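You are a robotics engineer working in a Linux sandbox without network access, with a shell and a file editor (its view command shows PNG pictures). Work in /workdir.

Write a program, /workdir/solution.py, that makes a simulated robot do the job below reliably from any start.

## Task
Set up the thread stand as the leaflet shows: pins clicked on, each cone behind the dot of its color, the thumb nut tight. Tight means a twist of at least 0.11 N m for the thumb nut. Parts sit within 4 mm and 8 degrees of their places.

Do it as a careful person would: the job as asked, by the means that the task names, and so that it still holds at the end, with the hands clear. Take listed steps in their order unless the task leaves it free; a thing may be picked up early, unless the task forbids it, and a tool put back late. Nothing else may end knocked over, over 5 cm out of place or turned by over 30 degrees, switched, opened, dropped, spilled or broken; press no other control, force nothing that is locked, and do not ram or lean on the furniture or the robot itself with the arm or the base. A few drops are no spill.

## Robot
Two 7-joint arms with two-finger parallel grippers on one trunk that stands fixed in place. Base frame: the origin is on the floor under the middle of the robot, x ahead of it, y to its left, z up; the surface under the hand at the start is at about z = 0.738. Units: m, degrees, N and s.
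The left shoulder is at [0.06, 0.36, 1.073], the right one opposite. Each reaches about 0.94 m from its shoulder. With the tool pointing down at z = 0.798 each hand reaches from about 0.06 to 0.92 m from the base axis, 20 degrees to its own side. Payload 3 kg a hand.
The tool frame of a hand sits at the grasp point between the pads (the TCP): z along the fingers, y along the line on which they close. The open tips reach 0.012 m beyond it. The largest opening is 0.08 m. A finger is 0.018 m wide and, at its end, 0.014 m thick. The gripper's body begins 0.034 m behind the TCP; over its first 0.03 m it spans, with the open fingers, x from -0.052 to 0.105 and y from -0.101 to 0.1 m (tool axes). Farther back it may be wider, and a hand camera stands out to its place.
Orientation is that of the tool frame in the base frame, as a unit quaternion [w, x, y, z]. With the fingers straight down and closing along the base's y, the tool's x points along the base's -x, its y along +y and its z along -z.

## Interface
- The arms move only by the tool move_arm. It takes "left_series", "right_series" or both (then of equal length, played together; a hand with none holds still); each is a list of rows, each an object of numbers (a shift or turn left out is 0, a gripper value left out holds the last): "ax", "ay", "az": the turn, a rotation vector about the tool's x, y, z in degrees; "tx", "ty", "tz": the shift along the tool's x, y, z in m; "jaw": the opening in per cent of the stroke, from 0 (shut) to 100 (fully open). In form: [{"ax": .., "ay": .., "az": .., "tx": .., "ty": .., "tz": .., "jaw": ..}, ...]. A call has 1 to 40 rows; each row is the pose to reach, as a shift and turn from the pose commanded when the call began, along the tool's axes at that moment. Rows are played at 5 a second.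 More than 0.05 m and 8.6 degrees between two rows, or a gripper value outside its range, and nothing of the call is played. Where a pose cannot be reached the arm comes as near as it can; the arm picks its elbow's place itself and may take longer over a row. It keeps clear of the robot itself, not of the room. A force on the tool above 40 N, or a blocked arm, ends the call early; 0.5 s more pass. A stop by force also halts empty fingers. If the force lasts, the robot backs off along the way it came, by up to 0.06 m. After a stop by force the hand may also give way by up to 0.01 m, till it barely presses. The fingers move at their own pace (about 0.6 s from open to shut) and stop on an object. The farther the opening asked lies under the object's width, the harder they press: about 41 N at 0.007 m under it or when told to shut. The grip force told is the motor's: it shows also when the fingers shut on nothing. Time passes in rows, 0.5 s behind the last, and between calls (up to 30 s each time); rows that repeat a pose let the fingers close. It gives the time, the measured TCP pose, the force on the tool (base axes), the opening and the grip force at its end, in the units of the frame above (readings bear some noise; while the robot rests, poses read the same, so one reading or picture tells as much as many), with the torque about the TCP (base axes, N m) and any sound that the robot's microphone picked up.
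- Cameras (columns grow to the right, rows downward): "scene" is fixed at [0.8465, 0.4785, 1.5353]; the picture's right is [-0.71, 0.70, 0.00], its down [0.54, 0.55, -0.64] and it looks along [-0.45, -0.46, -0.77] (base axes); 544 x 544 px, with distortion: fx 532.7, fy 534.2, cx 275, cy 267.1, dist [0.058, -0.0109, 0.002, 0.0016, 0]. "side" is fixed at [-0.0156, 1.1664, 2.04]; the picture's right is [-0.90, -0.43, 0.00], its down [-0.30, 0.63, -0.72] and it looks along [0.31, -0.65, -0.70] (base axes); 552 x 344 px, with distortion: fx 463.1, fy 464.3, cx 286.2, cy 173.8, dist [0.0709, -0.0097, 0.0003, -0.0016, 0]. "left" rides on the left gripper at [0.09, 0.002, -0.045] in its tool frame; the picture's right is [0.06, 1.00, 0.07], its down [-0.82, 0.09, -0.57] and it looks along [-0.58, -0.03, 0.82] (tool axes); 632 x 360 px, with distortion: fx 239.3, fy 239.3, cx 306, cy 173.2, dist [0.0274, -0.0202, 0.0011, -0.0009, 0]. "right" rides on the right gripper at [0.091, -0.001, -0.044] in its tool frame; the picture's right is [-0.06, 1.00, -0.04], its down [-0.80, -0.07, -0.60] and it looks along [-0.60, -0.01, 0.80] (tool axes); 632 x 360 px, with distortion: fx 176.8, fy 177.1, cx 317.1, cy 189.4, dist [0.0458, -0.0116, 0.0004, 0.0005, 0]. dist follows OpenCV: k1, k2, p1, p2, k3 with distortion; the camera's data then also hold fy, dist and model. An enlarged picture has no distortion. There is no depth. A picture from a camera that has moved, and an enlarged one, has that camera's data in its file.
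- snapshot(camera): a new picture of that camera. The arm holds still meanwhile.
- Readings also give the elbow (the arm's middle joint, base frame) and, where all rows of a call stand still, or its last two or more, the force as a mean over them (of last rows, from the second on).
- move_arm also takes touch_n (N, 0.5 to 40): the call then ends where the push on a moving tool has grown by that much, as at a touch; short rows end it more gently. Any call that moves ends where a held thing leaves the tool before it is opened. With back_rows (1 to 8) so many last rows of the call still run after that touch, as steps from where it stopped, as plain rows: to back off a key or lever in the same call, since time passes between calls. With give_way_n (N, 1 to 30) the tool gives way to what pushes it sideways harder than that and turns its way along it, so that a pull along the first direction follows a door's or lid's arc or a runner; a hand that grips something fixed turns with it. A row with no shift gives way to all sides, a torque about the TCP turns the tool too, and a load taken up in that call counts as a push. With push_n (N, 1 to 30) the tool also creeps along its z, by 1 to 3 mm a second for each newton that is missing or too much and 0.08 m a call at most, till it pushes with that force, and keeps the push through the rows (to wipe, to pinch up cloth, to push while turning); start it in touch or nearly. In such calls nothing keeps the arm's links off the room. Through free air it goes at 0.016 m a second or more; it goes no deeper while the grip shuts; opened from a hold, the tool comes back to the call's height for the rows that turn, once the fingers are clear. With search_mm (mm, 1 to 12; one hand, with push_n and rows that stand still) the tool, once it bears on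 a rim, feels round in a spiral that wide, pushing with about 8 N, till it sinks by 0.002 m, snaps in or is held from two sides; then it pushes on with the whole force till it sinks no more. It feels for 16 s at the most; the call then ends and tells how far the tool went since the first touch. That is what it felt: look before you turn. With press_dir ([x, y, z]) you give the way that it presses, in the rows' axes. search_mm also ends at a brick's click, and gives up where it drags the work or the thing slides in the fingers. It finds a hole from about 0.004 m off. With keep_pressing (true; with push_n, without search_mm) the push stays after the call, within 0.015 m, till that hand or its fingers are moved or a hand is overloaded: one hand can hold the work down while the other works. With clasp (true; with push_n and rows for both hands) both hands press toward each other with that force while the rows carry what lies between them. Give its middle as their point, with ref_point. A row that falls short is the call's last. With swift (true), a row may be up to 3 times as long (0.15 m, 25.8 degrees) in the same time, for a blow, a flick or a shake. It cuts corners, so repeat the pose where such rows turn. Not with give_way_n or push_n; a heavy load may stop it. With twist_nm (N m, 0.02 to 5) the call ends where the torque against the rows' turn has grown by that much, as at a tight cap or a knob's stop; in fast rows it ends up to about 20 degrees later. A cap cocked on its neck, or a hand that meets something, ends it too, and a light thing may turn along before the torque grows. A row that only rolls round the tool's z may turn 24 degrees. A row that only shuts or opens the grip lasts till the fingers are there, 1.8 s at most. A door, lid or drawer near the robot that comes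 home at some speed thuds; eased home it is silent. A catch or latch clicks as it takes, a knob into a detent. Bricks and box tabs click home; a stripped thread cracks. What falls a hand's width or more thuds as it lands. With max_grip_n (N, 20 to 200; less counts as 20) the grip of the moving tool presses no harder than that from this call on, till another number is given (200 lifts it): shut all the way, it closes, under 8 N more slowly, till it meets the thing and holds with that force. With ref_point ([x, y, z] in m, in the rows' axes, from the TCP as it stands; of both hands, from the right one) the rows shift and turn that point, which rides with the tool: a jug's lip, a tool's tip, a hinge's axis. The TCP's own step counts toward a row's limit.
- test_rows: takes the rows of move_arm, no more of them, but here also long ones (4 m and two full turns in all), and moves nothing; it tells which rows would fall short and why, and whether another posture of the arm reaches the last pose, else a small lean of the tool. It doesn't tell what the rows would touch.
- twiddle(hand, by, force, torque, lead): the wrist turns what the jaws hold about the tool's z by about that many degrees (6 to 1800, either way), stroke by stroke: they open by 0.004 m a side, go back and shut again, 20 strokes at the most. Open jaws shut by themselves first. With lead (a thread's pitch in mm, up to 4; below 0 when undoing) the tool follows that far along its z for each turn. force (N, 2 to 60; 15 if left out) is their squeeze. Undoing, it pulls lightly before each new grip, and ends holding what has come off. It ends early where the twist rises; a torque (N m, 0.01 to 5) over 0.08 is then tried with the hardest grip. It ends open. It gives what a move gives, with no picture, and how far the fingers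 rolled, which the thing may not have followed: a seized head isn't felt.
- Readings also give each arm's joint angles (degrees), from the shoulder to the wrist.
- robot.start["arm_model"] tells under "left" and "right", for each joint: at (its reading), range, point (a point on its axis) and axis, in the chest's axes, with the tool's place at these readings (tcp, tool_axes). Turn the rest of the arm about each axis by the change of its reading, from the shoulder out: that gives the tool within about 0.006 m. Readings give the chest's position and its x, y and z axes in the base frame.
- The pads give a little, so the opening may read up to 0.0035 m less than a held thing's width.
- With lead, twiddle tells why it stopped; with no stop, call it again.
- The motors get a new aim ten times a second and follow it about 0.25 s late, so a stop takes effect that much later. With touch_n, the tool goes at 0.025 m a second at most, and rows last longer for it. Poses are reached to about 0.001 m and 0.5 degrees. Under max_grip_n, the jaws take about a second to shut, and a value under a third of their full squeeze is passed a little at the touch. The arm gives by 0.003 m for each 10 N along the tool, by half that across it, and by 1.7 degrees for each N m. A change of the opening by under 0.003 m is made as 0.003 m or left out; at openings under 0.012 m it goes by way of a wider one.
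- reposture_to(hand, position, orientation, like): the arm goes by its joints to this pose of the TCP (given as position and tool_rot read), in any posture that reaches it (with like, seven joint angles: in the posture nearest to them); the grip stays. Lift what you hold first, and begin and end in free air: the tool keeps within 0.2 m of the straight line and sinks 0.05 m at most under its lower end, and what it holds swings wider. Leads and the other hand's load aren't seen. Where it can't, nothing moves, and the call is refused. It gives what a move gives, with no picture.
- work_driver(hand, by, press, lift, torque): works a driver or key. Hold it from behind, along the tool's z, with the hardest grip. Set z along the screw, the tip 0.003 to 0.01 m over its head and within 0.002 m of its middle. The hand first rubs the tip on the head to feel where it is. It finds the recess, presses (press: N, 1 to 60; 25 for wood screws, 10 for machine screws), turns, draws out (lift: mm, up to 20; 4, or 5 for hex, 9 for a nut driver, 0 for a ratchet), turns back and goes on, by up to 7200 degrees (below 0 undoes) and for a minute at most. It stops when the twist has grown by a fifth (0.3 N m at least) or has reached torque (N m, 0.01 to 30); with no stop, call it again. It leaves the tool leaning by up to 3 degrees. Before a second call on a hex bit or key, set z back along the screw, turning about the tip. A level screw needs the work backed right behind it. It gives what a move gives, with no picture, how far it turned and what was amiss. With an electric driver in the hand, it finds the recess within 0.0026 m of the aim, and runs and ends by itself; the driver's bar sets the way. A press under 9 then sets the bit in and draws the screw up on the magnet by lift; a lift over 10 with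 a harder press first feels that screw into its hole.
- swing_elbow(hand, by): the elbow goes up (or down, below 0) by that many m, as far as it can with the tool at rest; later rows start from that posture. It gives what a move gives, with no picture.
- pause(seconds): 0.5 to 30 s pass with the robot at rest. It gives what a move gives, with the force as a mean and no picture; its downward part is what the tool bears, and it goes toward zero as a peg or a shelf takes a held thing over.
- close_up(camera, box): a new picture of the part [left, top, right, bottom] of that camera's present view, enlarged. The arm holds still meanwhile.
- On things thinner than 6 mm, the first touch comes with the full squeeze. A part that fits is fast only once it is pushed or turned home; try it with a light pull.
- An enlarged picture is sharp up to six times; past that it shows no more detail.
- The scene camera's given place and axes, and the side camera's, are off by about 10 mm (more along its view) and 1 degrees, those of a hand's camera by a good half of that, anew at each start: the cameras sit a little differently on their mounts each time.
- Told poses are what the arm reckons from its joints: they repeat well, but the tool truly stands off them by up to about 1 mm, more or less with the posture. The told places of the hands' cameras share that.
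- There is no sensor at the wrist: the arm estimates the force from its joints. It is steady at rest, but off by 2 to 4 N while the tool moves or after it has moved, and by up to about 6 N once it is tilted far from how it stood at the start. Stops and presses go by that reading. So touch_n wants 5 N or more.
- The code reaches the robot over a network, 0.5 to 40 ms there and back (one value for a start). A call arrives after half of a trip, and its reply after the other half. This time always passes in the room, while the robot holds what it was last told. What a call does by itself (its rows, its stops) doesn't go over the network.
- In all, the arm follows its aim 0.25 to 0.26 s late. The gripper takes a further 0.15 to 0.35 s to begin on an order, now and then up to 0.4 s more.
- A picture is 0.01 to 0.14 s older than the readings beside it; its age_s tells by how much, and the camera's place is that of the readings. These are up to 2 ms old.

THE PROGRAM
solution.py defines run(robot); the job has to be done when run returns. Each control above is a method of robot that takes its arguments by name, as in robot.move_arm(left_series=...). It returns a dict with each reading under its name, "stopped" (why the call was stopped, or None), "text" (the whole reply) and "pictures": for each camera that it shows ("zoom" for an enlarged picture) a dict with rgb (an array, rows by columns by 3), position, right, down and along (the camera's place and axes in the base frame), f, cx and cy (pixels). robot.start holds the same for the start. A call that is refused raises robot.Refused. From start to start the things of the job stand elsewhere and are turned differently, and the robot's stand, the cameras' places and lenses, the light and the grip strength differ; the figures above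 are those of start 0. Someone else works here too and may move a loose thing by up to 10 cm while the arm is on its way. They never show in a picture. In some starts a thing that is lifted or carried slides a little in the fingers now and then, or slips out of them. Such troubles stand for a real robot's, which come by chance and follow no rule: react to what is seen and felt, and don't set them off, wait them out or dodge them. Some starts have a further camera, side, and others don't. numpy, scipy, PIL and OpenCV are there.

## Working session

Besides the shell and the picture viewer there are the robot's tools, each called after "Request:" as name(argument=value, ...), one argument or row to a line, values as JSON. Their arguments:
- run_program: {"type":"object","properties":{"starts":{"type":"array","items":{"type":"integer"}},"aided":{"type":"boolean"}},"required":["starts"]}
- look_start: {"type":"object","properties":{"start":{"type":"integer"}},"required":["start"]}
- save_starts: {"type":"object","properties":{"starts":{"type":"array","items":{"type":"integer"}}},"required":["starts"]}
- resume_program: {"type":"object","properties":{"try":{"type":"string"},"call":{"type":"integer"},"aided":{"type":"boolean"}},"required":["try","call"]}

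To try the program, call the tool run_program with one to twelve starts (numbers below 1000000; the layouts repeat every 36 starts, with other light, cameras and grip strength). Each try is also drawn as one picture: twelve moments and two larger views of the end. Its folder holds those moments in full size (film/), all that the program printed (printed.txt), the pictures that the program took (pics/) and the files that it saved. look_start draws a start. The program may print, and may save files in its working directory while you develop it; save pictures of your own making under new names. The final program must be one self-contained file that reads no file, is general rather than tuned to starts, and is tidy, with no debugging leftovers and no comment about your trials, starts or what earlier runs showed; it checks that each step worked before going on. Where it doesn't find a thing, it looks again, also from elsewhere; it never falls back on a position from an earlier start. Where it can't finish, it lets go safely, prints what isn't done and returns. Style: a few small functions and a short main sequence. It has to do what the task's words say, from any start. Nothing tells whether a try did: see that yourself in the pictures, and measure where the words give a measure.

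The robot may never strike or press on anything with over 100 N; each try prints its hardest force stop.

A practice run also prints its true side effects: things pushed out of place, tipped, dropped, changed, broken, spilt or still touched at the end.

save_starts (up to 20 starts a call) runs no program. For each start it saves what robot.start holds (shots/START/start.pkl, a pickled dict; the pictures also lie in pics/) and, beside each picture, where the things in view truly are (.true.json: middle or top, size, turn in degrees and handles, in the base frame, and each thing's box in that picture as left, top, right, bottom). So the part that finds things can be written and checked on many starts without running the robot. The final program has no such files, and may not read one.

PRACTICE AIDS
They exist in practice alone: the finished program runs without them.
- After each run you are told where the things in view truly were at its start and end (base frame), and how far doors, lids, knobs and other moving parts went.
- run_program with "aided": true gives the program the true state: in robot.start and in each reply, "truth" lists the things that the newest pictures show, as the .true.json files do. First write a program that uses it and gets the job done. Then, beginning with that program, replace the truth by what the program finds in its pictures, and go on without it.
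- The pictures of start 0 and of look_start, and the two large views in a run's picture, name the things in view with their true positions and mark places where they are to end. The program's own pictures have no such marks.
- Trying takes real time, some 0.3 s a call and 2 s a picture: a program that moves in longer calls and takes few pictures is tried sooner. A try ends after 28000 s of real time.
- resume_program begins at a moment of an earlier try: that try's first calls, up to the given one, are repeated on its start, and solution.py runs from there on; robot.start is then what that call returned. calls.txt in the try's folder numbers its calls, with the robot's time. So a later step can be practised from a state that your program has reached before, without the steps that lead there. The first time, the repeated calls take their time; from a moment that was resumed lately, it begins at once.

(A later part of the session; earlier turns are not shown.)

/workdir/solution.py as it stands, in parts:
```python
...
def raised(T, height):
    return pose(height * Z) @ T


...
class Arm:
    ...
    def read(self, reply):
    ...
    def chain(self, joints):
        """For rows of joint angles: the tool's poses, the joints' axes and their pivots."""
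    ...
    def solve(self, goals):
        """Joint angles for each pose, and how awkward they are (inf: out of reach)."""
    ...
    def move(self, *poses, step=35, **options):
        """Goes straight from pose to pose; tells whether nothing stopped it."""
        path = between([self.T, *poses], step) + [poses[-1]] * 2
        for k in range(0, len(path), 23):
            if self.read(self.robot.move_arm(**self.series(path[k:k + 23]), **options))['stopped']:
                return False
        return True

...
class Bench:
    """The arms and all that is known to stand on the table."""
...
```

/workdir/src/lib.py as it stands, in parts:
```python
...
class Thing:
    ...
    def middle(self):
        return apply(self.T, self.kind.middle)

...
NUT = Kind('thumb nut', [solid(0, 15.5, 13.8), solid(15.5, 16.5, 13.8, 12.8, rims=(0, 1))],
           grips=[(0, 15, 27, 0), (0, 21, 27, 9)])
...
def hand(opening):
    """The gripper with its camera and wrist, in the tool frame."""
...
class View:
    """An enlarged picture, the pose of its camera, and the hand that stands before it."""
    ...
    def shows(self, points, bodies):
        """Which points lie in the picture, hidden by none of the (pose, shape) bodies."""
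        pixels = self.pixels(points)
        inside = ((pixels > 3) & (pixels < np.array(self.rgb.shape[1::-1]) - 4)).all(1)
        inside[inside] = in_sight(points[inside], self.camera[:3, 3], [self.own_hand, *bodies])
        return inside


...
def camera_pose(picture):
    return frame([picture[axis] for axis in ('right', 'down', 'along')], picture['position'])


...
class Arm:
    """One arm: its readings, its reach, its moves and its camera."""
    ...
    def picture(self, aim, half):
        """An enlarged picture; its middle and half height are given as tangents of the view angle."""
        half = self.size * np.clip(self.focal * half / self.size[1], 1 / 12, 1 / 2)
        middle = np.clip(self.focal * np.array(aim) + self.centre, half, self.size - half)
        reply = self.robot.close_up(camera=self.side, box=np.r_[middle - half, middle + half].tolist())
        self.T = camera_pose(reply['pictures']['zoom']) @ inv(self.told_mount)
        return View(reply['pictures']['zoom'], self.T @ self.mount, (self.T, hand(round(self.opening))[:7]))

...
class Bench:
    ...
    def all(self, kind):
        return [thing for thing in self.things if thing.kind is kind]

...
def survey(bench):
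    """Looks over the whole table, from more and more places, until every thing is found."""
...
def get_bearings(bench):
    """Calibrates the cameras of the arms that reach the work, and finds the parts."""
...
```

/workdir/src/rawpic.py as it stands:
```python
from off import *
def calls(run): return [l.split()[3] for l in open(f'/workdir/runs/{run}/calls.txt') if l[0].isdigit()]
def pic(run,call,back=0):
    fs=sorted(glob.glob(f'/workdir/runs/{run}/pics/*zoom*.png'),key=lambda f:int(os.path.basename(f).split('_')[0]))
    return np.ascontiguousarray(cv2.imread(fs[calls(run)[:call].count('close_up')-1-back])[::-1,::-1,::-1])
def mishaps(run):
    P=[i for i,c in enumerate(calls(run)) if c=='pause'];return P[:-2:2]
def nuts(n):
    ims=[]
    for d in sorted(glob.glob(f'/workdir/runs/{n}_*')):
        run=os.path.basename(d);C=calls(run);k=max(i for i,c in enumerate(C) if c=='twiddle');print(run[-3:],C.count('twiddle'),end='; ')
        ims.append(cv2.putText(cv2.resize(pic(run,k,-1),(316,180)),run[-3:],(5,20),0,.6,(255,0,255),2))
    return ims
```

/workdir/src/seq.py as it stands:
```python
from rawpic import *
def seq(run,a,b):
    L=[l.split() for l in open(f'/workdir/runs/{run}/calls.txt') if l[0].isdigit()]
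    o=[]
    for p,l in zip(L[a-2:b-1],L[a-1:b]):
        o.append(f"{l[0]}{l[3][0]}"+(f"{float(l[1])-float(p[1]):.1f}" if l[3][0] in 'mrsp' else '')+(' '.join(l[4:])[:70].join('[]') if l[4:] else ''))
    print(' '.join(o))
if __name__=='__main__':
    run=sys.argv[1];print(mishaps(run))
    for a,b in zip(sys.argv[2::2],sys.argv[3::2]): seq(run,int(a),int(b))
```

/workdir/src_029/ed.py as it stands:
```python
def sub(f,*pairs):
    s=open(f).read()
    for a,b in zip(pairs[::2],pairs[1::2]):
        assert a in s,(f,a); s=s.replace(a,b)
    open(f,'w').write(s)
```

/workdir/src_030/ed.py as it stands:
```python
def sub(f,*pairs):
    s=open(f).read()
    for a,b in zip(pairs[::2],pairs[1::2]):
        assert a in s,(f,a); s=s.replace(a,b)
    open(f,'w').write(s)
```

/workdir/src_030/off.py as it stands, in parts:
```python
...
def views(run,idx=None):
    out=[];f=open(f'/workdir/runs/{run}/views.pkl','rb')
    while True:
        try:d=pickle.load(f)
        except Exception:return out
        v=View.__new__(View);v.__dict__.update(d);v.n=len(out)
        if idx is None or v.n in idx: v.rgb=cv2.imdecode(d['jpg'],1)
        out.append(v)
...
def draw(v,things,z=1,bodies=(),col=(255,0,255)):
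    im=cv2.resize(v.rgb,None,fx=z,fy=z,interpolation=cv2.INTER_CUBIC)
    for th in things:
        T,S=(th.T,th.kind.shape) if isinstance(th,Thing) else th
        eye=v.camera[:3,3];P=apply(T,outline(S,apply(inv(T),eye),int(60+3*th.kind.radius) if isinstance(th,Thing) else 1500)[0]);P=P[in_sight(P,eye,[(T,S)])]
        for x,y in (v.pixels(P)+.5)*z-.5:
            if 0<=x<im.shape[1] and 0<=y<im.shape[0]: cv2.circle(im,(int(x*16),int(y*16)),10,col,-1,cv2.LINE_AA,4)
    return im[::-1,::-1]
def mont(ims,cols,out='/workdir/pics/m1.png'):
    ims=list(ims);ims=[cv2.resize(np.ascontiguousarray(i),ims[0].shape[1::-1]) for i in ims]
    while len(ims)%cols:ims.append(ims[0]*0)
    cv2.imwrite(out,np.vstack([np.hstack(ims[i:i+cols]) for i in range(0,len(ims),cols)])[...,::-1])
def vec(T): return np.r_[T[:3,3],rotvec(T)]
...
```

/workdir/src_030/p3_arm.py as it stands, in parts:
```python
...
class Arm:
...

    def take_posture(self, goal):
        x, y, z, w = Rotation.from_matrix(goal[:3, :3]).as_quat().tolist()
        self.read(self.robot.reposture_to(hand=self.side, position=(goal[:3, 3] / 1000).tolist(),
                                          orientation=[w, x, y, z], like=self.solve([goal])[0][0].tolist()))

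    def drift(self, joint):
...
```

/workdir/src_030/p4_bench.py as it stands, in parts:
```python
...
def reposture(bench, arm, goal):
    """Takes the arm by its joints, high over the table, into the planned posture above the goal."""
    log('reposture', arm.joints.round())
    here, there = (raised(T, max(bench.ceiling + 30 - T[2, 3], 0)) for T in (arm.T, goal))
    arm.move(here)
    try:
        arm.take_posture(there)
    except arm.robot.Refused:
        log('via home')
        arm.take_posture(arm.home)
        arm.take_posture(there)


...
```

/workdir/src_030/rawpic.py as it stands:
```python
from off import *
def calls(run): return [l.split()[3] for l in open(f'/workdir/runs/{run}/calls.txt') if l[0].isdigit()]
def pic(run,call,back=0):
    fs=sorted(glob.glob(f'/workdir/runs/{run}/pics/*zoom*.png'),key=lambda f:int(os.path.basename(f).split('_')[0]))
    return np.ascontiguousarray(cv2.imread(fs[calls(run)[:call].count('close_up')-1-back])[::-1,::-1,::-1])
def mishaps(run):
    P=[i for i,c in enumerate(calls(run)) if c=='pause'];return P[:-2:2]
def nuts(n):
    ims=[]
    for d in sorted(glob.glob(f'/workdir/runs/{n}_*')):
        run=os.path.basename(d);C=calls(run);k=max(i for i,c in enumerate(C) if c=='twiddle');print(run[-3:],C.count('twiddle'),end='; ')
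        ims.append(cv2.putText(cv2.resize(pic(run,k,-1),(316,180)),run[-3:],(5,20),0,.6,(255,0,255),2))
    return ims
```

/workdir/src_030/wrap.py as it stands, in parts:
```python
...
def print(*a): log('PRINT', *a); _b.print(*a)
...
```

```bash
cd /workdir && cat build.sh; cat src/wrap.py; cat src/resume.py | head -40; cat > src/x1.py <<'E'

def run(robot):
    np.set_printoptions(suppress=True,precision=1,linewidth=200)
    s=robot.start
    print(s['text'][:900]); print(list(s.keys()))
    def show(r): print(r['stopped'],r['left_position'],r['left_joint angles'],r['left_elbow'],r['left_contact_force'],'|',r['text'][:250].replace('\n',' '))
    show(robot.swing_elbow(hand='left',by=.3))
E
cat final_030.py src/x1.py > solution.py
```

```text
#!/bin/bash
# usage: build.sh [extra files…]  → solution.py ; lib.py holds the parts alone
export LC_ALL=C; cd /workdir/src; cat p[0-9]*.py > lib.py; cat lib.py "$@" > ../solution.py; python -m py_compile ../solution.py


# ---- development wrapper
import builtins as _b, pickle as _pk, time as _t, traceback as _tb
cv2.setNumThreads(1)
np.set_printoptions(suppress=True, precision=1, linewidth=200)
_log = open('log.txt', 'w'); _now = [0, 0]; _VIEWS = open('views.pkl', 'wb'); _nv = [0]
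def log(*a): _b.print(f'[{_now[0]:.0f}|c{_now[1]}|v{_nv[0]}]', ' '.join(' '.join(map(str, a)).replace('np.float64', '').replace('array', '').split()), file=_log, flush=True)
def print(*a): log('PRINT', *a); _b.print(*a)
class _Robot:
    def __init__(s, r): s._r = r; s.start = r.start; s.Refused = r.Refused; s.truth = r.start.get('truth')
    def __getattr__(s, n):
        def f(**k):
            r = getattr(s._r, n)(**k); _now[0] = r.get('time', _now[0]); _now[1] += 1
            if r.get('truth') is not None: s.truth = r['truth']
            e = [l for l in r['text'].split('\n') if l.startswith(('heard',))]
            if r.get('stopped') or e: log(n, 'STOP' if r.get('stopped') else '', str(r.get('stopped') or '')[:160], e or '')
            if n == 'test_rows' and 'fall short' in r['text']: log('short', r['text'][-260:])
            if n == 'twiddle': log([l for l in r['text'].split('\n') if not l.startswith(('time', 'left', 'right', 'chest', 'stops so'))])
            return r
        return f
_pic = Arm.picture
def _picture(s, aim, half):
    v = _pic(s, aim, half); v.n = _nv[0]; _nv[0] += 1
    _pk.dump(dict(jpg=cv2.imencode('.jpg', v.rgb, [cv2.IMWRITE_JPEG_QUALITY, 98, cv2.IMWRITE_JPEG_SAMPLING_FACTOR, 0x111111])[1], lens=v.lens, camera=v.camera, own_hand=v.own_hand, side=s.side, time=_now[0], truth=s.robot.truth, opening=s.opening), _VIEWS); _VIEWS.flush()
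    return v
Arm.picture = _picture
_halts = [0]
def halt(n):
    if n > HALTS: raise SystemError('too many troubles')
HALTS = 2
def describe(b, p):
    _pk.dump(dict(call=_now[1], floor=b.floor, things=[(t.kind.name, t.T, t.support) for t in b.things], seat=[b.seats.index(t.seat) if t.seat else None for t in b.things], colours=[t.colour for t in b.things + b.seats], mat=b.mat.points, supports=b.supports, mounts={a.side: a.mount for a in b.workers}), open(f'scene_{_now[1]}.pkl', 'wb'))
    a = np.degrees(np.arccos(np.clip(-p.grip[2, 2], -1, 1))) * np.sign(p.grip[2, 0])
    return f"{p.thing.kind.name} {p.thing.middle.round()} {p.arm.side} lean {a:.0f} grip {p.grip[:3, 3].round(1)} open {p.opening} cost {p.cost:.0f} -> {p.seat.at if p.seat.under is b.base else ('spot', p.seat.T[:3, 3].round())}"
_run = run
def run(robot):
    _pk.dump(robot.start, open('start.pkl', 'wb'))
    try: _run(_Robot(robot))
    except Exception: print(_tb.format_exc()[-400:])
    log('cpu', round(_t.process_time()))
import pickle as _pk2
def resumed(robot, run, call):
    now, sc = robot.start, _pk2.load(open(f'/workdir/runs/{run}/scene_{call}.pkl', 'rb'))
    robot.start = _pk2.load(open(f'/workdir/runs/{run}/start.pkl', 'rb')); _pk2.dump(robot.start, open('start.pkl', 'wb'))
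    b = _Bench(robot); b.floor = sc['floor']; b.mat = ConvexHull(sc['mat']); b.supports = sc['supports']
    for t, (n, T, s), k in zip(b.things, sc['things'], sc['seat']): t.T, t.support, t.seat = T, s, None if k is None else b.seats[k]
    for t, c in zip(b.things + b.seats, sc['colours']): t.colour = c
    now = robot.pause(seconds=.5)
    for a in b.arms:
        a.read(now)
        if a.side in sc['mounts']: a.mount = sc['mounts'][a.side]; b.workers.append(a)
    return b
_Bench = Bench
```

Request:
resume_program(
  try="031_start271",
  call=199,
)

```text
start 271: the program ran to its end; ended at 282 s after 1 calls; force stops 1, the hardest at 40 N; side effects: thread pin0 is still touched; picture: runs/032_start271/film.png
truly, at the start (base frame, m): thread stand base middle [0.591, 0.372, 0.777], turned -99.0 degrees; cone holder middle [0.669, 0.229, 0.776], turned 83.0 degrees; red thread cone middle [0.699, 0.584, 0.795], turned 90.0 degrees; cone holder middle [0.399, 0.136, 0.776], turned -160.0 degrees; blue thread cone middle [0.531, 0.72, 0.795], turned -41.0 degrees; cone holder middle [0.508, 0.16, 0.776], turned -139.0 degrees; yellow thread cone middle [0.62, 0.665, 0.795], turned 96.0 degrees; cone holder middle [0.499, 0.092, 0.776], turned -6.0 degrees; black thread cone middle [0.572, 0.586, 0.795], turned 136.0 degrees; lower mast middle [0.657, 0.077, 0.813], turned 162.0 degrees; upper mast middle [0.669, 0.156, 0.82], turned -108.0 degrees; thread guide bar middle [0.706, 0.373, 0.77], turned -99.0 degrees; spool pin middle [0.477, 0.564, 0.766], turned -107.0 degrees; spool pin middle [0.453, 0.476, 0.766], turned -100.0 degrees; spool pin middle [0.447, 0.43, 0.766], turned 25.0 degrees; spool pin middle [0.418, 0.297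, 0.765], turned 144.0 degrees
truly, at the end (base frame, m): thread stand base middle [0.591, 0.372, 0.777], turned -99.0 degrees; cone holder middle [0.669, 0.229, 0.776], turned 83.0 degrees; red thread cone middle [0.699, 0.584, 0.795], turned 90.0 degrees; cone holder middle [0.399, 0.136, 0.776], turned -160.0 degrees; blue thread cone middle [0.531, 0.72, 0.795], turned -41.0 degrees; cone holder middle [0.508, 0.16, 0.776], turned -139.0 degrees; yellow thread cone middle [0.62, 0.665, 0.795], turned 96.0 degrees; cone holder middle [0.499, 0.092, 0.776], turned -6.0 degrees; black thread cone middle [0.572, 0.586, 0.795], turned 136.0 degrees; lower mast middle [0.657, 0.077, 0.813], turned 162.0 degrees; upper mast middle [0.669, 0.156, 0.82], turned -108.0 degrees; thread guide bar middle [0.706, 0.373, 0.77], turned -99.0 degrees; spool pin middle [0.559, 0.278, 0.917], turned 123.0 degrees; spool pin middle [0.453, 0.476, 0.766], turned -100.0 degrees; spool pin middle [0.447, 0.43, 0.766], turned 25.0 degrees; spool pin middle [0.589, 0.473, 0.815], turned 67.0 degrees
time: 280.8
left_position: [0.5522, 0.2866, 0.9453]
left_tool_rot: [0.448, 0.395, 0.769, -0.228]
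left_contact_force: [-1.4, -2.0, -2.5]
left_mean force: [-0.67, -1.95, -1.49]
left_wrist_torque: [0.07, 0.38, 0.18]
left_opening: 0.0067
left_gripper_force: 30.8
left_joint angles: [-73.8, 46.2, 56.3, 135.5, -105.6, -23.9, 23.9]
left_elbow: [0.198, 0.59, 1.2591]
right_position: [0.4004, -0.3598, 1.293]
right_tool_rot: [0.0, 0.0, 1.0, -0.001]
right_contact_force: [-0.4, 1.1, -0.9]
right_mean force: [-0.54, 1.04, -0.84]
right_wrist_torque: [-0.15, -0.13, -0.02]
right_opening: 0.08
right_gripper_force: 0.0
right_joint angles: [23.6, -38.1, -14.7, 119.9, -9.2, 97.2, 10.7]
right_elbow: [-0.053, -0.4318, 1.3712]
left joints allow a turn about the tool's z of: [290.0, -100.0]
chest position: [0.0001, 0.0, 1.073]
chest axes: [[1.0, 0.0, 0.0], [0.0, 1.0, 0.0], [0.0, 0.0, 1.0]]
stops so far: 1, the har
['stopped', 'text', 'time', 'left_position', 'left_tool_rot', 'left_contact_force', 'left_mean force', 'left_wrist_torque', 'left_opening', 'left_gripper_force', 'left_joint angles', 'left_elbow', 'right_position', 'right_tool_rot', 'right_contact_force', 'right_mean force', 'right_wrist_torque', 'right_opening', 'right_gripper_force', 'right_joint angles', 'right_elbow', "left joints allow a turn about the tool's z of", 'chest position', 'chest axes', 'stops so far', 'pictures', 'arm_model']
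None [0.5522, 0.2866, 0.9453] [-65.8, 38.7, 48.0, 137.0, -95.8, -31.9, 18.1] [0.2139, 0.5539, 1.2848] [-1.5, -2.0, -1.2] | time: 281.8 left_position: [0.5522, 0.2866, 0.9453] left_tool_rot: [0.448, 0.394, 0.77, -0.227] left_contact_force: [-1.5, -2.0, -1.2] left_wrist_torque: [0.16, 0.42, 0.11] left_opening: 0.0067 left_gripper_force: 31.5 left_joint angles: [-65.8, 38.7
```

```bash
cd /workdir && cat > src/x1.py <<'E'

def run(robot):
    import pickle
    np.set_printoptions(suppress=True,precision=1,linewidth=200)
    now=robot.start; print(now['stops so far'])
    robot.start=dict(now); robot.start['pictures']={k:robot.snapshot(camera=k)['pictures'][k] for k in ('left','right')}
    b=Bench(robot); arm=b.arms[0]; print(arm.limits)
    arm.move(raised(arm.T,1105-arm.T[2,3]))
    print(arm.joints, arm.solve([arm.T,arm.home]))
    for goal in (arm.T,arm.home):
        q=arm.solve([goal])[0][0]; Q=np.linspace(arm.joints,q,7); print(arm.chain(Q)[0][:,:3,3].T)
    def post(T,like):
        x, y, z, w = Rotation.from_matrix(T[:3, :3]).as_quat().tolist()
        try:
            arm.read(robot.reposture_to(hand='left',position=(T[:3,3]/1000).tolist(),orientation=[w,x,y,z],like=like.tolist()))
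            print('ok',arm.joints-like,arm.T[:3,3],arm.opening)
        except robot.Refused as e: print('refused',e)
    post(arm.home,q)
    Q=np.linspace(arm.joints,q,5)[1:]
    for T,like in zip(arm.chain(Q)[0],Q): post(T,like)
E
cat final_030.py src/x1.py > solution.py
```

```text
(no output)
```

Request:
resume_program(
  try="031_start271",
  call=200,
)

```text
start 271: the program ran to its end; ended at 290 s after 8 calls; force stops 0; side effects: thread pin0 is still touched; picture: runs/033_start271/film.png
truly, at the start (base frame, m): thread stand base middle [0.591, 0.372, 0.777], turned -99.0 degrees; cone holder middle [0.669, 0.229, 0.776], turned 83.0 degrees; red thread cone middle [0.699, 0.584, 0.795], turned 90.0 degrees; cone holder middle [0.399, 0.136, 0.776], turned -160.0 degrees; blue thread cone middle [0.531, 0.72, 0.795], turned -41.0 degrees; cone holder middle [0.508, 0.16, 0.776], turned -139.0 degrees; yellow thread cone middle [0.62, 0.665, 0.795], turned 96.0 degrees; cone holder middle [0.499, 0.092, 0.776], turned -6.0 degrees; black thread cone middle [0.572, 0.586, 0.795], turned 136.0 degrees; lower mast middle [0.657, 0.077, 0.813], turned 162.0 degrees; upper mast middle [0.669, 0.156, 0.82], turned -108.0 degrees; thread guide bar middle [0.706, 0.373, 0.77], turned -99.0 degrees; spool pin middle [0.477, 0.564, 0.766], turned -107.0 degrees; spool pin middle [0.453, 0.476, 0.766], turned -100.0 degrees; spool pin middle [0.447, 0.43, 0.766], turned 25.0 degrees; spool pin middle [0.418, 0.297, 0.765], turned 144.0 degrees
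truly, at the end (base frame, m): thread stand base middle [0.591, 0.372, 0.777], turned -99.0 degrees; cone holder middle [0.669, 0.229, 0.776], turned 83.0 degrees; red thread cone middle [0.699, 0.584, 0.795], turned 90.0 degrees; cone holder middle [0.399, 0.136, 0.776], turned -160.0 degrees; blue thread cone middle [0.531, 0.72, 0.795], turned -41.0 degrees; cone holder middle [0.508, 0.16, 0.776], turned -139.0 degrees; yellow thread cone middle [0.62, 0.665, 0.795], turned 96.0 degrees; cone holder middle [0.499, 0.092, 0.776], turned -6.0 degrees; black thread cone middle [0.572, 0.586, 0.795], turned 136.0 degrees; lower mast middle [0.657, 0.077, 0.813], turned 162.0 degrees; upper mast middle [0.669, 0.156, 0.82], turned -108.0 degrees; thread guide bar middle [0.706, 0.373, 0.77], turned -99.0 degrees; spool pin middle [0.38, 0.36, 1.27], turned 175.0 degrees; spool pin middle [0.453, 0.476, 0.766], turned -100.0 degrees; spool pin middle [0.447, 0.43, 0.766], turned 25.0 degrees; spool pin middle [0.589, 0.473, 0.815], turned 67.0 degrees
1, the hardest at 40 N
[[-164.  -99. -164.    6. -164.  -33. -209.]
 [ 164.   99.  164.  174.  164.  179.  119.]]
[ -88.1   33.4   83.   122.3 -138.3  -33.    79.3] (array([[  10.2,  -19.7,  -11.1,  145.7,   78.7,   43.3, -113. ],
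       [ -18.8,  -37.5,   11.8,  120. ,    7.2,   96.9,   -8.5]]), array([1.1, 0.6]))
[[ 552.6  626.3  673.5  670.4  627.7  580.2  552.5]
 [ 287.4  258.5  294.9  355.3  385.1  355.   287. ]
 [1104.9 1072.2 1034.4 1019.6 1025.5 1046.6 1105.2]]
[[ 552.6  653.   705.3  688.4  611.3  508.3  400.2]
 [ 287.4  308.5  381.3  456.1  485.6  449.8  360. ]
 [1104.9 1082.3 1094.7 1149.9 1213.1 1254.8 1292.8]]
refused it found no way there; nothing moved
ok [ 1.4 -0.8 -1.6 -0.3 -0.8 -0.6  1.4] [ 687.3  342.1 1083.3] 6.7
ok [-3.5 -0.   3.5 -0.1 -0.2  0.2  0.2] [ 688.4  456.8 1149.9] 6.7
ok [ 1.6  0.3 -1.2 -0.1 -0.6  0.3  0.5] [ 560.5  475.4 1236.9] 6.7
ok [ 1.4  0.1 -0.9  0.1 -0.4 -0.1  0.6] [ 399.5  359.8 1293.5] 6.7
```

```bash
cd /workdir && cp final_030.py solution.py; cd src; python seq.py 031_start271 94 131;  python seq.py 031_start266; python seq.py 031_start262; python - <<'E'
from seq import *
m=mishaps('031_start266');seq('031_start266',m[0]-75,m[0]+2)
m=mishaps('031_start262');seq('031_start262',m[1]-48,m[1]+2)
E
```

```text
[130, 201, 244, 287, 330, 373, 416, 459]
94m5.1 95m5.1 96m0.7 97c 98m1.3 99c 100m3.9 101m1.1 102m3.1 103c 104t 105m5.1 106m3.6 107s1.1 108c 109m1.7 110c 111c 112m2.9 113m2.2 114m1.5 115m1.6 116m1.5 117m1.5 118m1.1 119m1.9 120c 121m3.5 122t 123m4.1 124c 125m1.7 126c 127m4.0 128m1.1 129m1.7 130m0.7 131p1.0
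[289, 356, 534, 771]
[231, 478, 567, 656, 745, 751, 894, 983, 1072, 1161, 1250, 1308, 1616, 1673, 1730, 1787, 1844, 1900, 1957, 2013]
214t 215m4.6 216s1.8 217c 218m1.7 219c 220c 221m2.1 222m2.4 223m1.5 224m1.5 225m1.5 226m1.6 227m1.1 228m1.5 229m2.1 230c 231m1.9 232m2.3 233m1.5 234m1.6 235m1.5 236m1.5 237m1.1 238m1.6 239m2.1 240c 241m2.1 242m2.4 243m1.5 244m1.5 245m1.5 246m1.6 247m1.1 248m1.5 249m2.1 250c 251m2.1 252m2.3 253m1.6 254m1.5 255m1.5 256m1.5 257m1.2 258m1.5 259m2.1 260c 261m2.2 262m2.3 263m1.5 264m1.5 265m1.6 266m1.5 267m1.1 268m1.5 269m2.1 270c 271m2.1 272m2.4 273m1.5 274m1.5 275m1.5 276m1.6 277m1.1 278m1.5 279m1.9 280c 281m2.1 282m2.3 283m1.5 284m1.6 285m1.5 286m1.5 287m1.1 288m1.6 289m1.9 290p1.0 291m0.9
430m2.9 431m4.8 432m1.1 433m2.1 434c 435m5.1 436t 437m1.7 438c 439m1.8 440c 441m3.9 442m1.6 443m3.1 444c 445t 446m5.1 447m1.7 448c 449m1.7 450c 451c 452m2.1 453m1.0 454m1.4 455c 456m2.2 457m1.0 458m1.3 459c 460m2.2 461m1.1 462m1.3 463c 464m2.3 465m1.1 466m1.4 467c 468m2.2 469m1.1 470m1.3 471c 472m2.2 473m1.0 474m1.4 475c 476m2.2 477m1.0 478m1.4 479p1.0 480m2.3
```

```bash
cd /workdir/src && cat > pics.py <<'E'
from rawpic import *
ims=[]
for a in sys.argv[1:]:
    if 'start' in a: run=a;continue
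    ims.append(cv2.putText(cv2.resize(pic(run,int(a)),(474,270)),run[-3:]+' '+a,(5,20),0,.6,(255,0,255),2))
mont(ims,3)
E
python pics.py 031_start262 438 440 444 448 450 451 455 467 475; cp ../pics/m1.png ../pics/m2.png; python seq.py 031_start266 196 216
```

```text
[289, 356, 534, 771]
196m1.7 197c 198c 199m2.9 200m1.8 201m1.3 202m1.9 203c 204m3.5 205t 206m2.6 207c 208m1.7 209c 210m4.3 211m1.1 212m3.1 213c 214t 215m4.6 216s1.8
```

View /workdir/pics/m2.png

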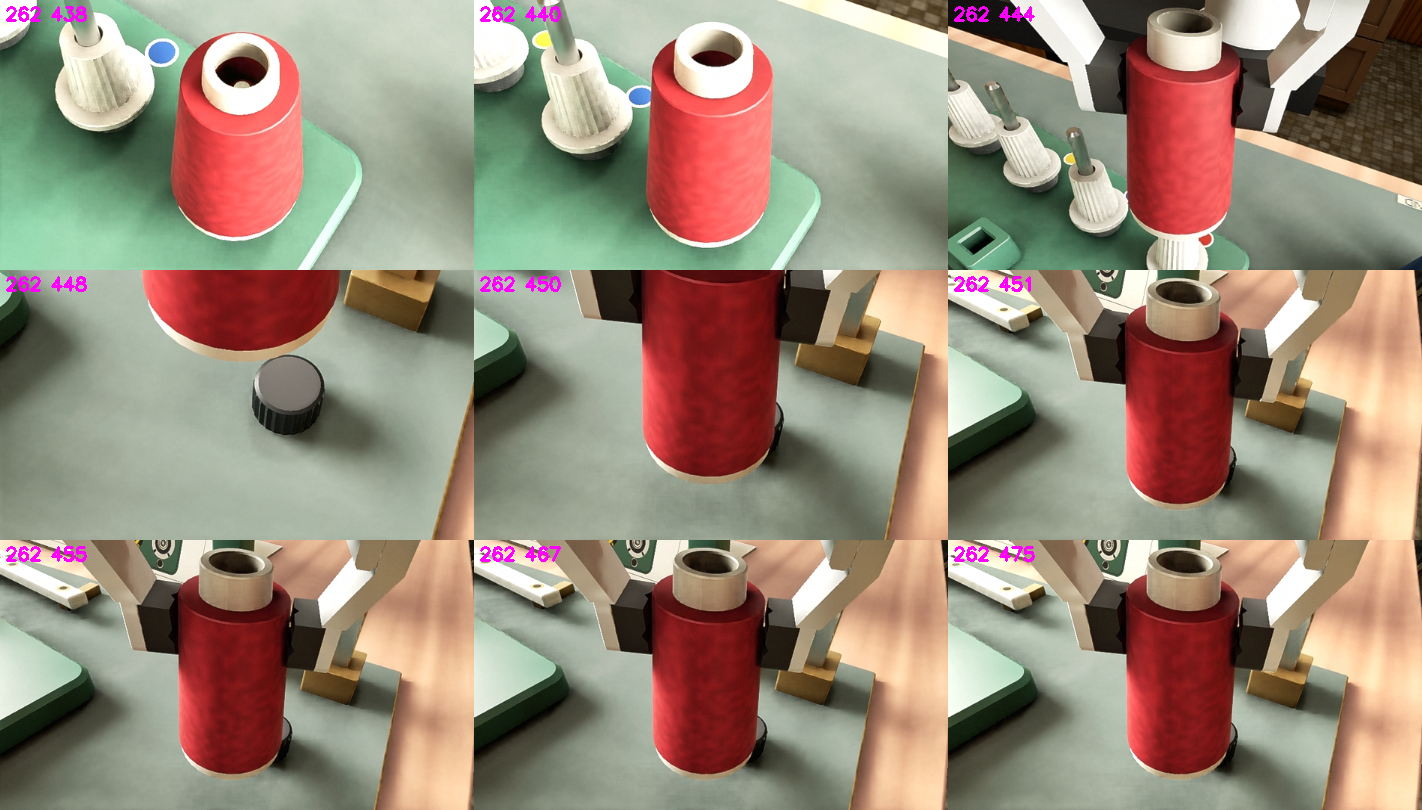

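```bash
cd /workdir/src && python pics.py 031_start266 207 209 213 217 219 220 230 250 280
```

```text
(no output)
```

View /workdir/pics/m1.png

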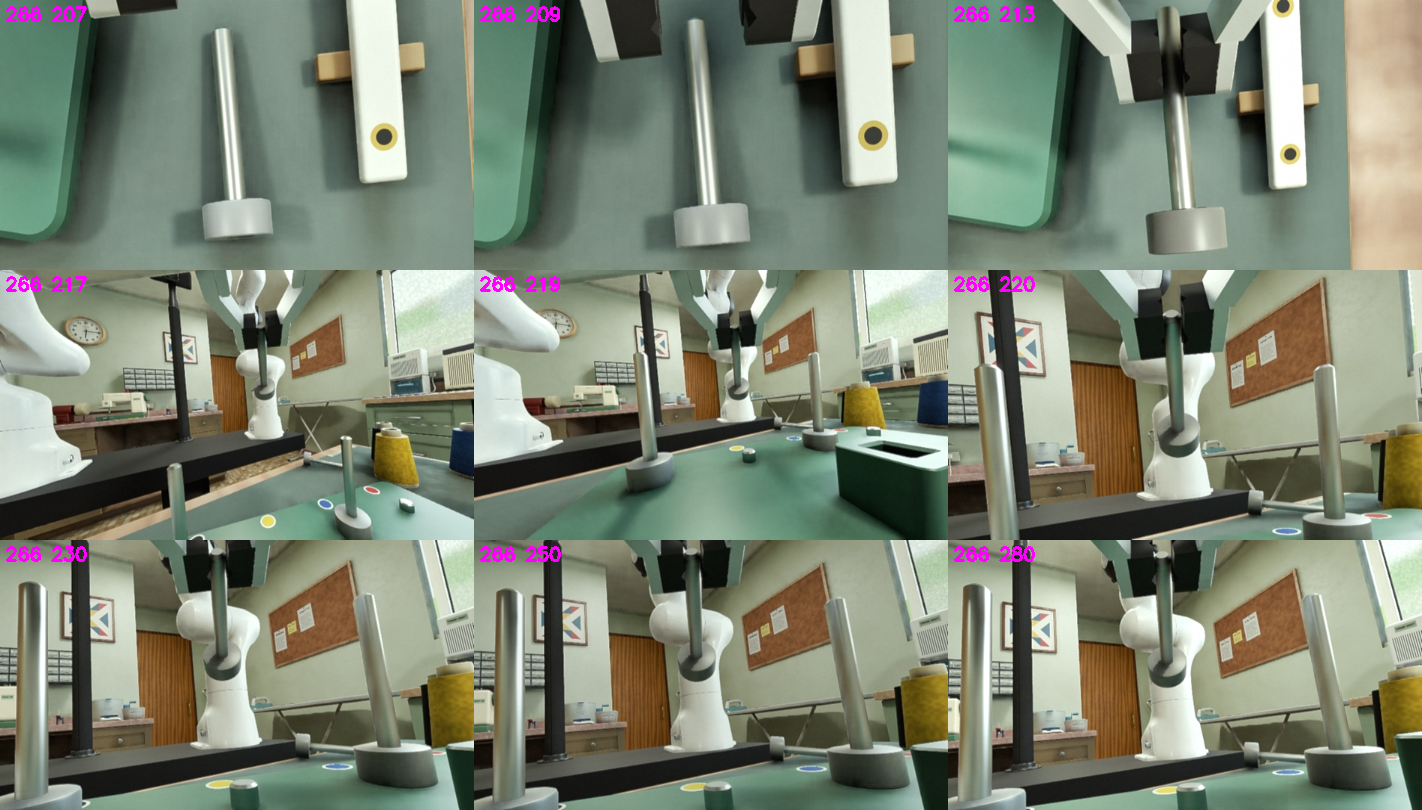

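```bash
cd /workdir/src && python - <<'E'
from ed import sub
sub('p3_arm.py',"""    def take_posture(self, goal):
        x, y, z, w = Rotation.from_matrix(goal[:3, :3]).as_quat().tolist()
        self.read(self.robot.reposture_to(hand=self.side, position=(goal[:3, 3] / 1000).tolist(),
                                          orientation=[w, x, y, z], like=self.solve([goal])[0][0].tolist()))
""","""    def take_posture(self, joints):
        goal = self.chain(joints[None])[0][0]
        x, y, z, w = Rotation.from_matrix(goal[:3, :3]).as_quat().tolist()
        self.read(self.robot.reposture_to(hand=self.side, position=(goal[:3, 3] / 1000).tolist(),
                                          orientation=[w, x, y, z], like=joints.tolist()))

    def unwind(self):
        \"\"\"Goes home by the joints, in short stages, from high enough for the dip of that way.\"\"\"
        home = self.solve([self.home])[0][0]
        heights = self.chain(np.linspace(self.joints, home))[0][:, 2, 3]
        self.move(raised(self.T, heights[0] - heights.min()))
        for joints in np.linspace(self.joints, home, 7)[1:]:
            self.take_posture(joints)
""")
sub('p4_bench.py',"""    try:
        arm.take_posture(there)
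    except arm.robot.Refused:
        arm.take_posture(arm.home)
        arm.take_posture(there)
""","""    joints = arm.solve([there])[0][0]
    try:
        arm.take_posture(joints)
    except arm.robot.Refused:
        arm.unwind()
        arm.take_posture(joints)
""")
E
grep -n "log(" p5_find.py | cut -c1-200; cat stop.py; cat > x2.py <<'E'

_adv = advance
def advance(bench):
    if _now[1] > 440: raise SystemError('enough')
    _adv(bench)
def report(bench): pass
E
../build.sh wrap.py x2.py
```

```text
80:    log('base', round(base.support, 2), bench.base.T[:3, 3], rotvec(base.T))
152:        log('survey', [(t.kind.name, round(float(t.support), 2) if t.T is not None else None) for t in bench.things])


_advance = advance
def advance(bench):
    if bench.free_seats()[0].kind is HOLDER: raise SystemError('enough')
    _advance(bench)
def report(bench): pass
HALTS = 1Traceback (most recent call last):
  File "<stdin>", line 20, in <module>
  File "/workdir/src/ed.py", line 4, in sub
    assert a in s,(f,a); s=s.replace(a,b)
           ^^^^^^
AssertionError: ('p4_bench.py', '    try:\n        arm.take_posture(there)\n    except arm.robot.Refused:\n        arm.take_posture(arm.home)\n        arm.take_posture(there)\n')
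```

Request:
run_program(
  starts=[262,266,271],
)

```text
start 262: the program ran to its end; ended at 74 s after 63 calls; force stops 0; side effects: none; picture: runs/034_start262/film.png
truly, at the start (base frame, m): thread stand base middle [0.518, 0.298, 0.768], turned -108.0 degrees; cone holder middle [0.338, 0.091, 0.767], turned -11.0 degrees; red thread cone middle [0.613, 0.507, 0.787], turned -141.0 degrees; cone holder middle [0.319, 0.023, 0.767], turned -5.0 degrees; blue thread cone middle [0.503, 0.556, 0.787], turned -58.0 degrees; cone holder middle [0.497, 0.005, 0.767], turned -35.0 degrees; yellow thread cone middle [0.559, 0.633, 0.787], turned 24.0 degrees; cone holder middle [0.398, 0.326, 0.767], turned 8.0 degrees; black thread cone middle [0.478, 0.614, 0.787], turned -50.0 degrees; lower mast middle [0.612, 0.087, 0.804], turned 83.0 degrees; upper mast middle [0.603, 0.008, 0.812], turned 83.0 degrees; thread guide bar middle [0.646, 0.327, 0.761], turned -107.0 degrees; spool pin middle [0.403, 0.469, 0.758], turned -126.0 degrees; spool pin middle [0.391, 0.395, 0.788], turned -10.0 degrees; spool pin middle [0.361, 0.258, 0.757], turned -145.0 degrees; spool pin middle [0.356, 0.163, 0.757], turned -176.0 degrees
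truly, at the end (base frame, m): thread stand base middle [0.518, 0.298, 0.768], turned -108.0 degrees; cone holder middle [0.338, 0.091, 0.767], turned -11.0 degrees; red thread cone middle [0.613, 0.507, 0.787], turned -141.0 degrees; cone holder middle [0.319, 0.023, 0.767], turned -5.0 degrees; blue thread cone middle [0.503, 0.556, 0.787], turned -58.0 degrees; cone holder middle [0.497, 0.005, 0.767], turned -35.0 degrees; yellow thread cone middle [0.559, 0.633, 0.787], turned 24.0 degrees; cone holder middle [0.398, 0.326, 0.767], turned 8.0 degrees; black thread cone middle [0.478, 0.614, 0.787], turned -50.0 degrees; lower mast middle [0.612, 0.087, 0.804], turned 83.0 degrees; upper mast middle [0.603, 0.008, 0.812], turned 83.0 degrees; thread guide bar middle [0.646, 0.327, 0.761], turned -107.0 degrees; spool pin middle [0.403, 0.469, 0.758], turned -126.0 degrees; spool pin middle [0.391, 0.395, 0.788], turned -10.0 degrees; spool pin middle [0.361, 0.258, 0.757], turned -145.0 degrees; spool pin middle [0.356, 0.163, 0.757], turned -176.0 degrees
Giving up: operands could not be broadcast together with shapes (1,4,4) (7,)

start 266: the program ran to its end; ended at 706 s after 463 calls; force stops 0; side effects: none; picture: runs/034_start266/film.png
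truly, at the start (base frame, m): thread stand base middle [0.558, 0.113, 0.776], turned -103.0 degrees; cone holder middle [0.502, -0.091, 0.775], turned 161.0 degrees; red thread cone middle [0.632, 0.285, 0.795], turned 115.0 degrees; cone holder middle [0.488, -0.25, 0.775], turned -162.0 degrees; blue thread cone middle [0.581, 0.405, 0.795], turned 177.0 degrees; cone holder middle [0.632, -0.093, 0.775], turned -123.0 degrees; yellow thread cone middle [0.523, 0.308, 0.795], turned -167.0 degrees; cone holder middle [0.556, -0.129, 0.775], turned 19.0 degrees; black thread cone middle [0.494, 0.366, 0.795], turned 77.0 degrees; lower mast middle [0.711, -0.123, 0.812], turned -98.0 degrees; upper mast middle [0.714, -0.202, 0.82], turned -95.0 degrees; thread guide bar middle [0.708, 0.098, 0.769], turned -88.0 degrees; spool pin middle [0.439, 0.263, 0.765], turned 38.0 degrees; spool pin middle [0.449, 0.161, 0.765], turned -89.0 degrees; spool pin middle [0.432, 0.098, 0.765], turned 108.0 degrees; spool pin middle [0.452, -0.055, 0.765], turned 37.0 degrees
truly, at the end (base frame, m): thread stand base middle [0.558, 0.113, 0.776], turned -103.0 degrees; cone holder middle [0.563, 0.214, 0.806], turned 72.0 degrees; red thread cone middle [0.632, 0.285, 0.795], turned 115.0 degrees; cone holder middle [0.548, 0.149, 0.807], turned 19.0 degrees; blue thread cone middle [0.581, 0.405, 0.795], turned 177.0 degrees; cone holder middle [0.519, 0.02, 0.806], turned 103.0 degrees; yellow thread cone middle [0.523, 0.308, 0.795], turned -167.0 degrees; cone holder middle [0.534, 0.084, 0.806], turned 3.0 degrees; black thread cone middle [0.494, 0.366, 0.795], turned 77.0 degrees; lower mast middle [0.711, -0.123, 0.812], turned -97.0 degrees; upper mast middle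 [0.714, -0.202, 0.82], turned -95.0 degrees; thread guide bar middle [0.708, 0.098, 0.769], turned -88.0 degrees; spool pin middle [0.534, 0.084, 0.814], turned -13.0 degrees; spool pin middle [0.548, 0.149, 0.815], turned -16.0 degrees; spool pin middle [0.519, 0.02, 0.814], turned -15.0 degrees; spool pin middle [0.563, 0.214, 0.814], turned 78.0 degrees
the holder has been moved; looking again
Giving up: enough

start 271: the program ran to its end; ended at 669 s after 455 calls; force stops 0; side effects: none; picture: runs/034_start271/film.png
truly, at the start (base frame, m): thread stand base middle [0.591, 0.372, 0.777], turned -99.0 degrees; cone holder middle [0.669, 0.229, 0.776], turned 83.0 degrees; red thread cone middle [0.699, 0.584, 0.795], turned 90.0 degrees; cone holder middle [0.399, 0.136, 0.776], turned -160.0 degrees; blue thread cone middle [0.531, 0.72, 0.795], turned -41.0 degrees; cone holder middle [0.508, 0.16, 0.776], turned -139.0 degrees; yellow thread cone middle [0.62, 0.665, 0.795], turned 96.0 degrees; cone holder middle [0.499, 0.092, 0.776], turned -6.0 degrees; black thread cone middle [0.572, 0.586, 0.795], turned 136.0 degrees; lower mast middle [0.657, 0.077, 0.813], turned 162.0 degrees; upper mast middle [0.669, 0.156, 0.82], turned -108.0 degrees; thread guide bar middle [0.706, 0.373, 0.77], turned -99.0 degrees; spool pin middle [0.477, 0.564, 0.766], turned -107.0 degrees; spool pin middle [0.453, 0.476, 0.766], turned -100.0 degrees; spool pin middle [0.447, 0.43, 0.766], turned 25.0 degrees; spool pin middle [0.418, 0.297, 0.765], turned 144.0 degrees
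truly, at the end (base frame, m): thread stand base middle [0.591, 0.372, 0.777], turned -99.0 degrees; cone holder middle [0.59, 0.473, 0.807], turned -142.0 degrees; red thread cone middle [0.591, 0.473, 0.83], turned -105.0 degrees; cone holder middle [0.568, 0.343, 0.807], turned -131.0 degrees; blue thread cone middle [0.579, 0.409, 0.83], turned -26.0 degrees; cone holder middle [0.579, 0.408, 0.807], turned -125.0 degrees; yellow thread cone middle [0.569, 0.343, 0.83], turned 141.0 degrees; cone holder middle [0.558, 0.277, 0.807], turned 53.0 degrees; black thread cone middle [0.559, 0.277, 0.83], turned 136.0 degrees; lower mast middle [0.657, 0.077, 0.813], turned 162.0 degrees; upper mast middle [0.669, 0.156, 0.82], turned -108.0 degrees; thread guide bar middle [0.706, 0.373, 0.77], turned -99.0 degrees; spool pin middle [0.558, 0.277, 0.815], turned 126.0 degrees; spool pin middle [0.568, 0.342, 0.815], turned 156.0 degrees; spool pin middle [0.579, 0.408, 0.815], turned 156.0 degrees; spool pin middle [0.59, 0.473, 0.815], turned 69.0 degrees
Giving up: enough
```

```bash
cd /workdir/src && grep -n "def reposture" -A14 p4_bench.py; python seq.py 031_start262 20 100 | cut -c1-700;  python seq.py 031_start262 218 300 | tail -1; python - <<'E'
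from off import *
V=views('034_start262',[])
print([(v.n,v.side,vec(inv(v.own_hand[0])@v.camera)[:3]) for v in V[::9]+V[-1:]])
E
```

```text
97:def reposture(bench, arm, goal):
98-    """Takes the arm by its joints, high over the table, into the planned posture above the goal."""
99-    log('reposture', arm.joints.round())
100-    here, there = (raised(T, max(bench.ceiling + 30 - T[2, 3], 0)) for T in (arm.T, goal))
101-    arm.move(here)
102-    try:
103-        arm.take_posture(there)
104-    except arm.robot.Refused:
105-        log('via home')
106-        arm.take_posture(arm.home)
107-        arm.take_posture(there)
108-
109-
110-def travel(bench, arm, goal, *then):
111-    """Brings the hand to the goal over all that is in the way, in a posture that can go on to `then`."""
[231, 478, 567, 656, 745, 751, 894, 983, 1072, 1161, 1250, 1308, 1616, 1673, 1730, 1787, 1844, 1900, 1957, 2013]
20m3.3 21c 22c 23t 24m3.1 25c 26c 27t 28m3.9 29c 30c 31t 32m2.7 33c 34c 35t 36m3.1 37c 38c 39t 40m5.2 41m1.1 42t 43m4.9 44c 45c 46t 47m2.7 48c 49c 50t 51m3.3 52c 53c 54t 55m1.2 56r2.5 57t 58m4.9 59c 60c 61t 62m3.1 63c 64c 65t 66m4.4 67c 68c 69t 70m1.2 71r4.0 72t 73m4.3 74s1.5 75c 76c 77c 78c 79t 80m5.1 81m1.0 82c 83c 84c 85c 86t 87m3.1 88s1.6 89c 90c 91c 92c 93t 94m5.2 95m1.9 96c 97c 98c 99c 100t
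218m4.9 219c 220m1.8 221c 222m4.1 223m0.9 224m3.2 225c 226t 227m5.1 228m1.6 229s2.6 230c 231m1.0 232p1.0 233m1.1 234p1.1 235m1.4 236m2.3 237t 238m5.1 239s1.1 240t 241m4.2 242c 243c 244c 245c 246t 247m5.2 248m0.9 249c 250c 251c 252c 253t 254m3.1 255s1.7 256c 257c 258c 259c 260t 261m5.1 262m2.0 263c 264c 265c 266c 267t 268m2.7 269s1.0 270c 271c 272c 273c 274t 275m5.1 276m0.9 277c 278c 279c 280c 281t 282m3.3 283s1.1 284c 285c 286c 287c 288t 289m5.2 290m0.9 291c 292c 293c 294c 295m25.9 296t 297m5.2 298m2.7 299c 300m1.8
[(0, 'left', array([ 91.2,  -1.1, -44.1])), (9, 'left', array([ 91.2,  -1.1, -44.1])), (18, 'right', array([ 86.9,   5.2, -41.1])), (23, 'right', array([ 86.9,   5.2, -41.1]))]
```

```bash
cd /workdir/src && python - <<'E'
from ed import sub
sub('p4_bench.py',"""    try:
        arm.take_posture(there)
    except arm.robot.Refused:
        log('via home')
        arm.take_posture(arm.home)
        arm.take_posture(there)
""","""    joints = arm.solve([there])[0][0]
    try:
        arm.take_posture(joints)
    except arm.robot.Refused:
        log('via home')
        arm.unwind()
        arm.take_posture(joints)
""")
E
export LC_ALL=C; cat p[0-9]*.py > lib.py
cat > replay.py <<'E'
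from rawpic import *
import json
class Replay:
    def __init__(s,run,start):
        s.fs=sorted(glob.glob(f'/workdir/runs/{run}/pics/*zoom*.png'),key=lambda f:int(os.path.basename(f).split('_')[0]))
        s.calls=[i+1 for i,c in enumerate(calls(run)) if c=='close_up'];s.k=0;s.views=[]
        class R: pass
        R.start=pickle.load(open(start,'rb'));R.Refused=KeyError
        s.b=Bench(R)
        def picture(arm,*a):
            f=s.fs[s.k];s.k+=1;p=json.load(open(f[:-3]+'json'));p['rgb']=np.ascontiguousarray(cv2.imread(f)[...,::-1])
            arm.T=camera_pose(p)@inv(arm.told_mount)
            s.views.append(View(p,arm.T@arm.mount,(arm.T,hand(round(arm.opening))[:7])));return s.views[-1]
        Arm.picture=picture;lib.travel=lambda *a:None
    def at(s,call): s.k=s.calls.index(call);s.views=[]
    def now(s): return s.calls[s.k]
def state(b): print('; '.join(f"{t.kind.name[:5]} "+(f"{t.support:.2f} {t.middle.round().astype(int)}" if t.T is not None else 'None')+'*'*bool(t.seat) for t in b.things[4:]).replace('  ',' '))
E
cat > b2.py <<'E'
from replay import *
r=Replay('031_start262','/workdir/runs/034_start262/start.pkl');b=r.b
get_bearings(b);print(r.now());state(b)
pickle.dump(([t.T for t in b.things],[a.mount for a in b.arms],b.floor),open('/tmp/s262.pkl','wb'))
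r.at(242)
for a in b.arms:a.opening=10
survey(b);print(r.now());state(b)
nut,=b.all(NUT)
V=[v for v in r.views if v.shows(nut.corners,[]).all()]
mont([cv2.resize(draw(v,[nut]),(474,270)) for v in V[:6]],3)
E
python b2.py
```

```text
506
pin 0.39 [512 333 807]; holde 0.42 [543 -13 765]; cone 0.41 [503 556 786]; pin 0.49 [492 272 808]; holde 0.36 [398 326 768]; cone 0.42 [613 508 786]; pin None; holde None; cone 0.53 [559 633 786]; pin 0.36 [472 209 807]; holde None; cone 0.54 [479 614 786]; lower None; upper None; guide 0.63 [646 328 762]; thumb 0.39 [529 38 757]
299
pin 0.71 [453 88 789]; holde 0.62 [497  5 768]; cone 0.77 [503 556 786]; pin 0.70 [492 271 807]; holde 0.62 [398 325 767]; cone 0.74 [613 507 786]; pin 0.69 [531 397 806]; holde 0.57 [320 23 768]; cone 0.72 [559 633 786]; pin 0.62 [472 208 807]; holde 0.56 [338 90 767]; cone 0.73 [479 614 786]; lower 0.79 [613 87 805]; upper 0.65 [603  7 812]; guide 0.65 [646 327 762]; thumb 0.73 [529 37 757]
```

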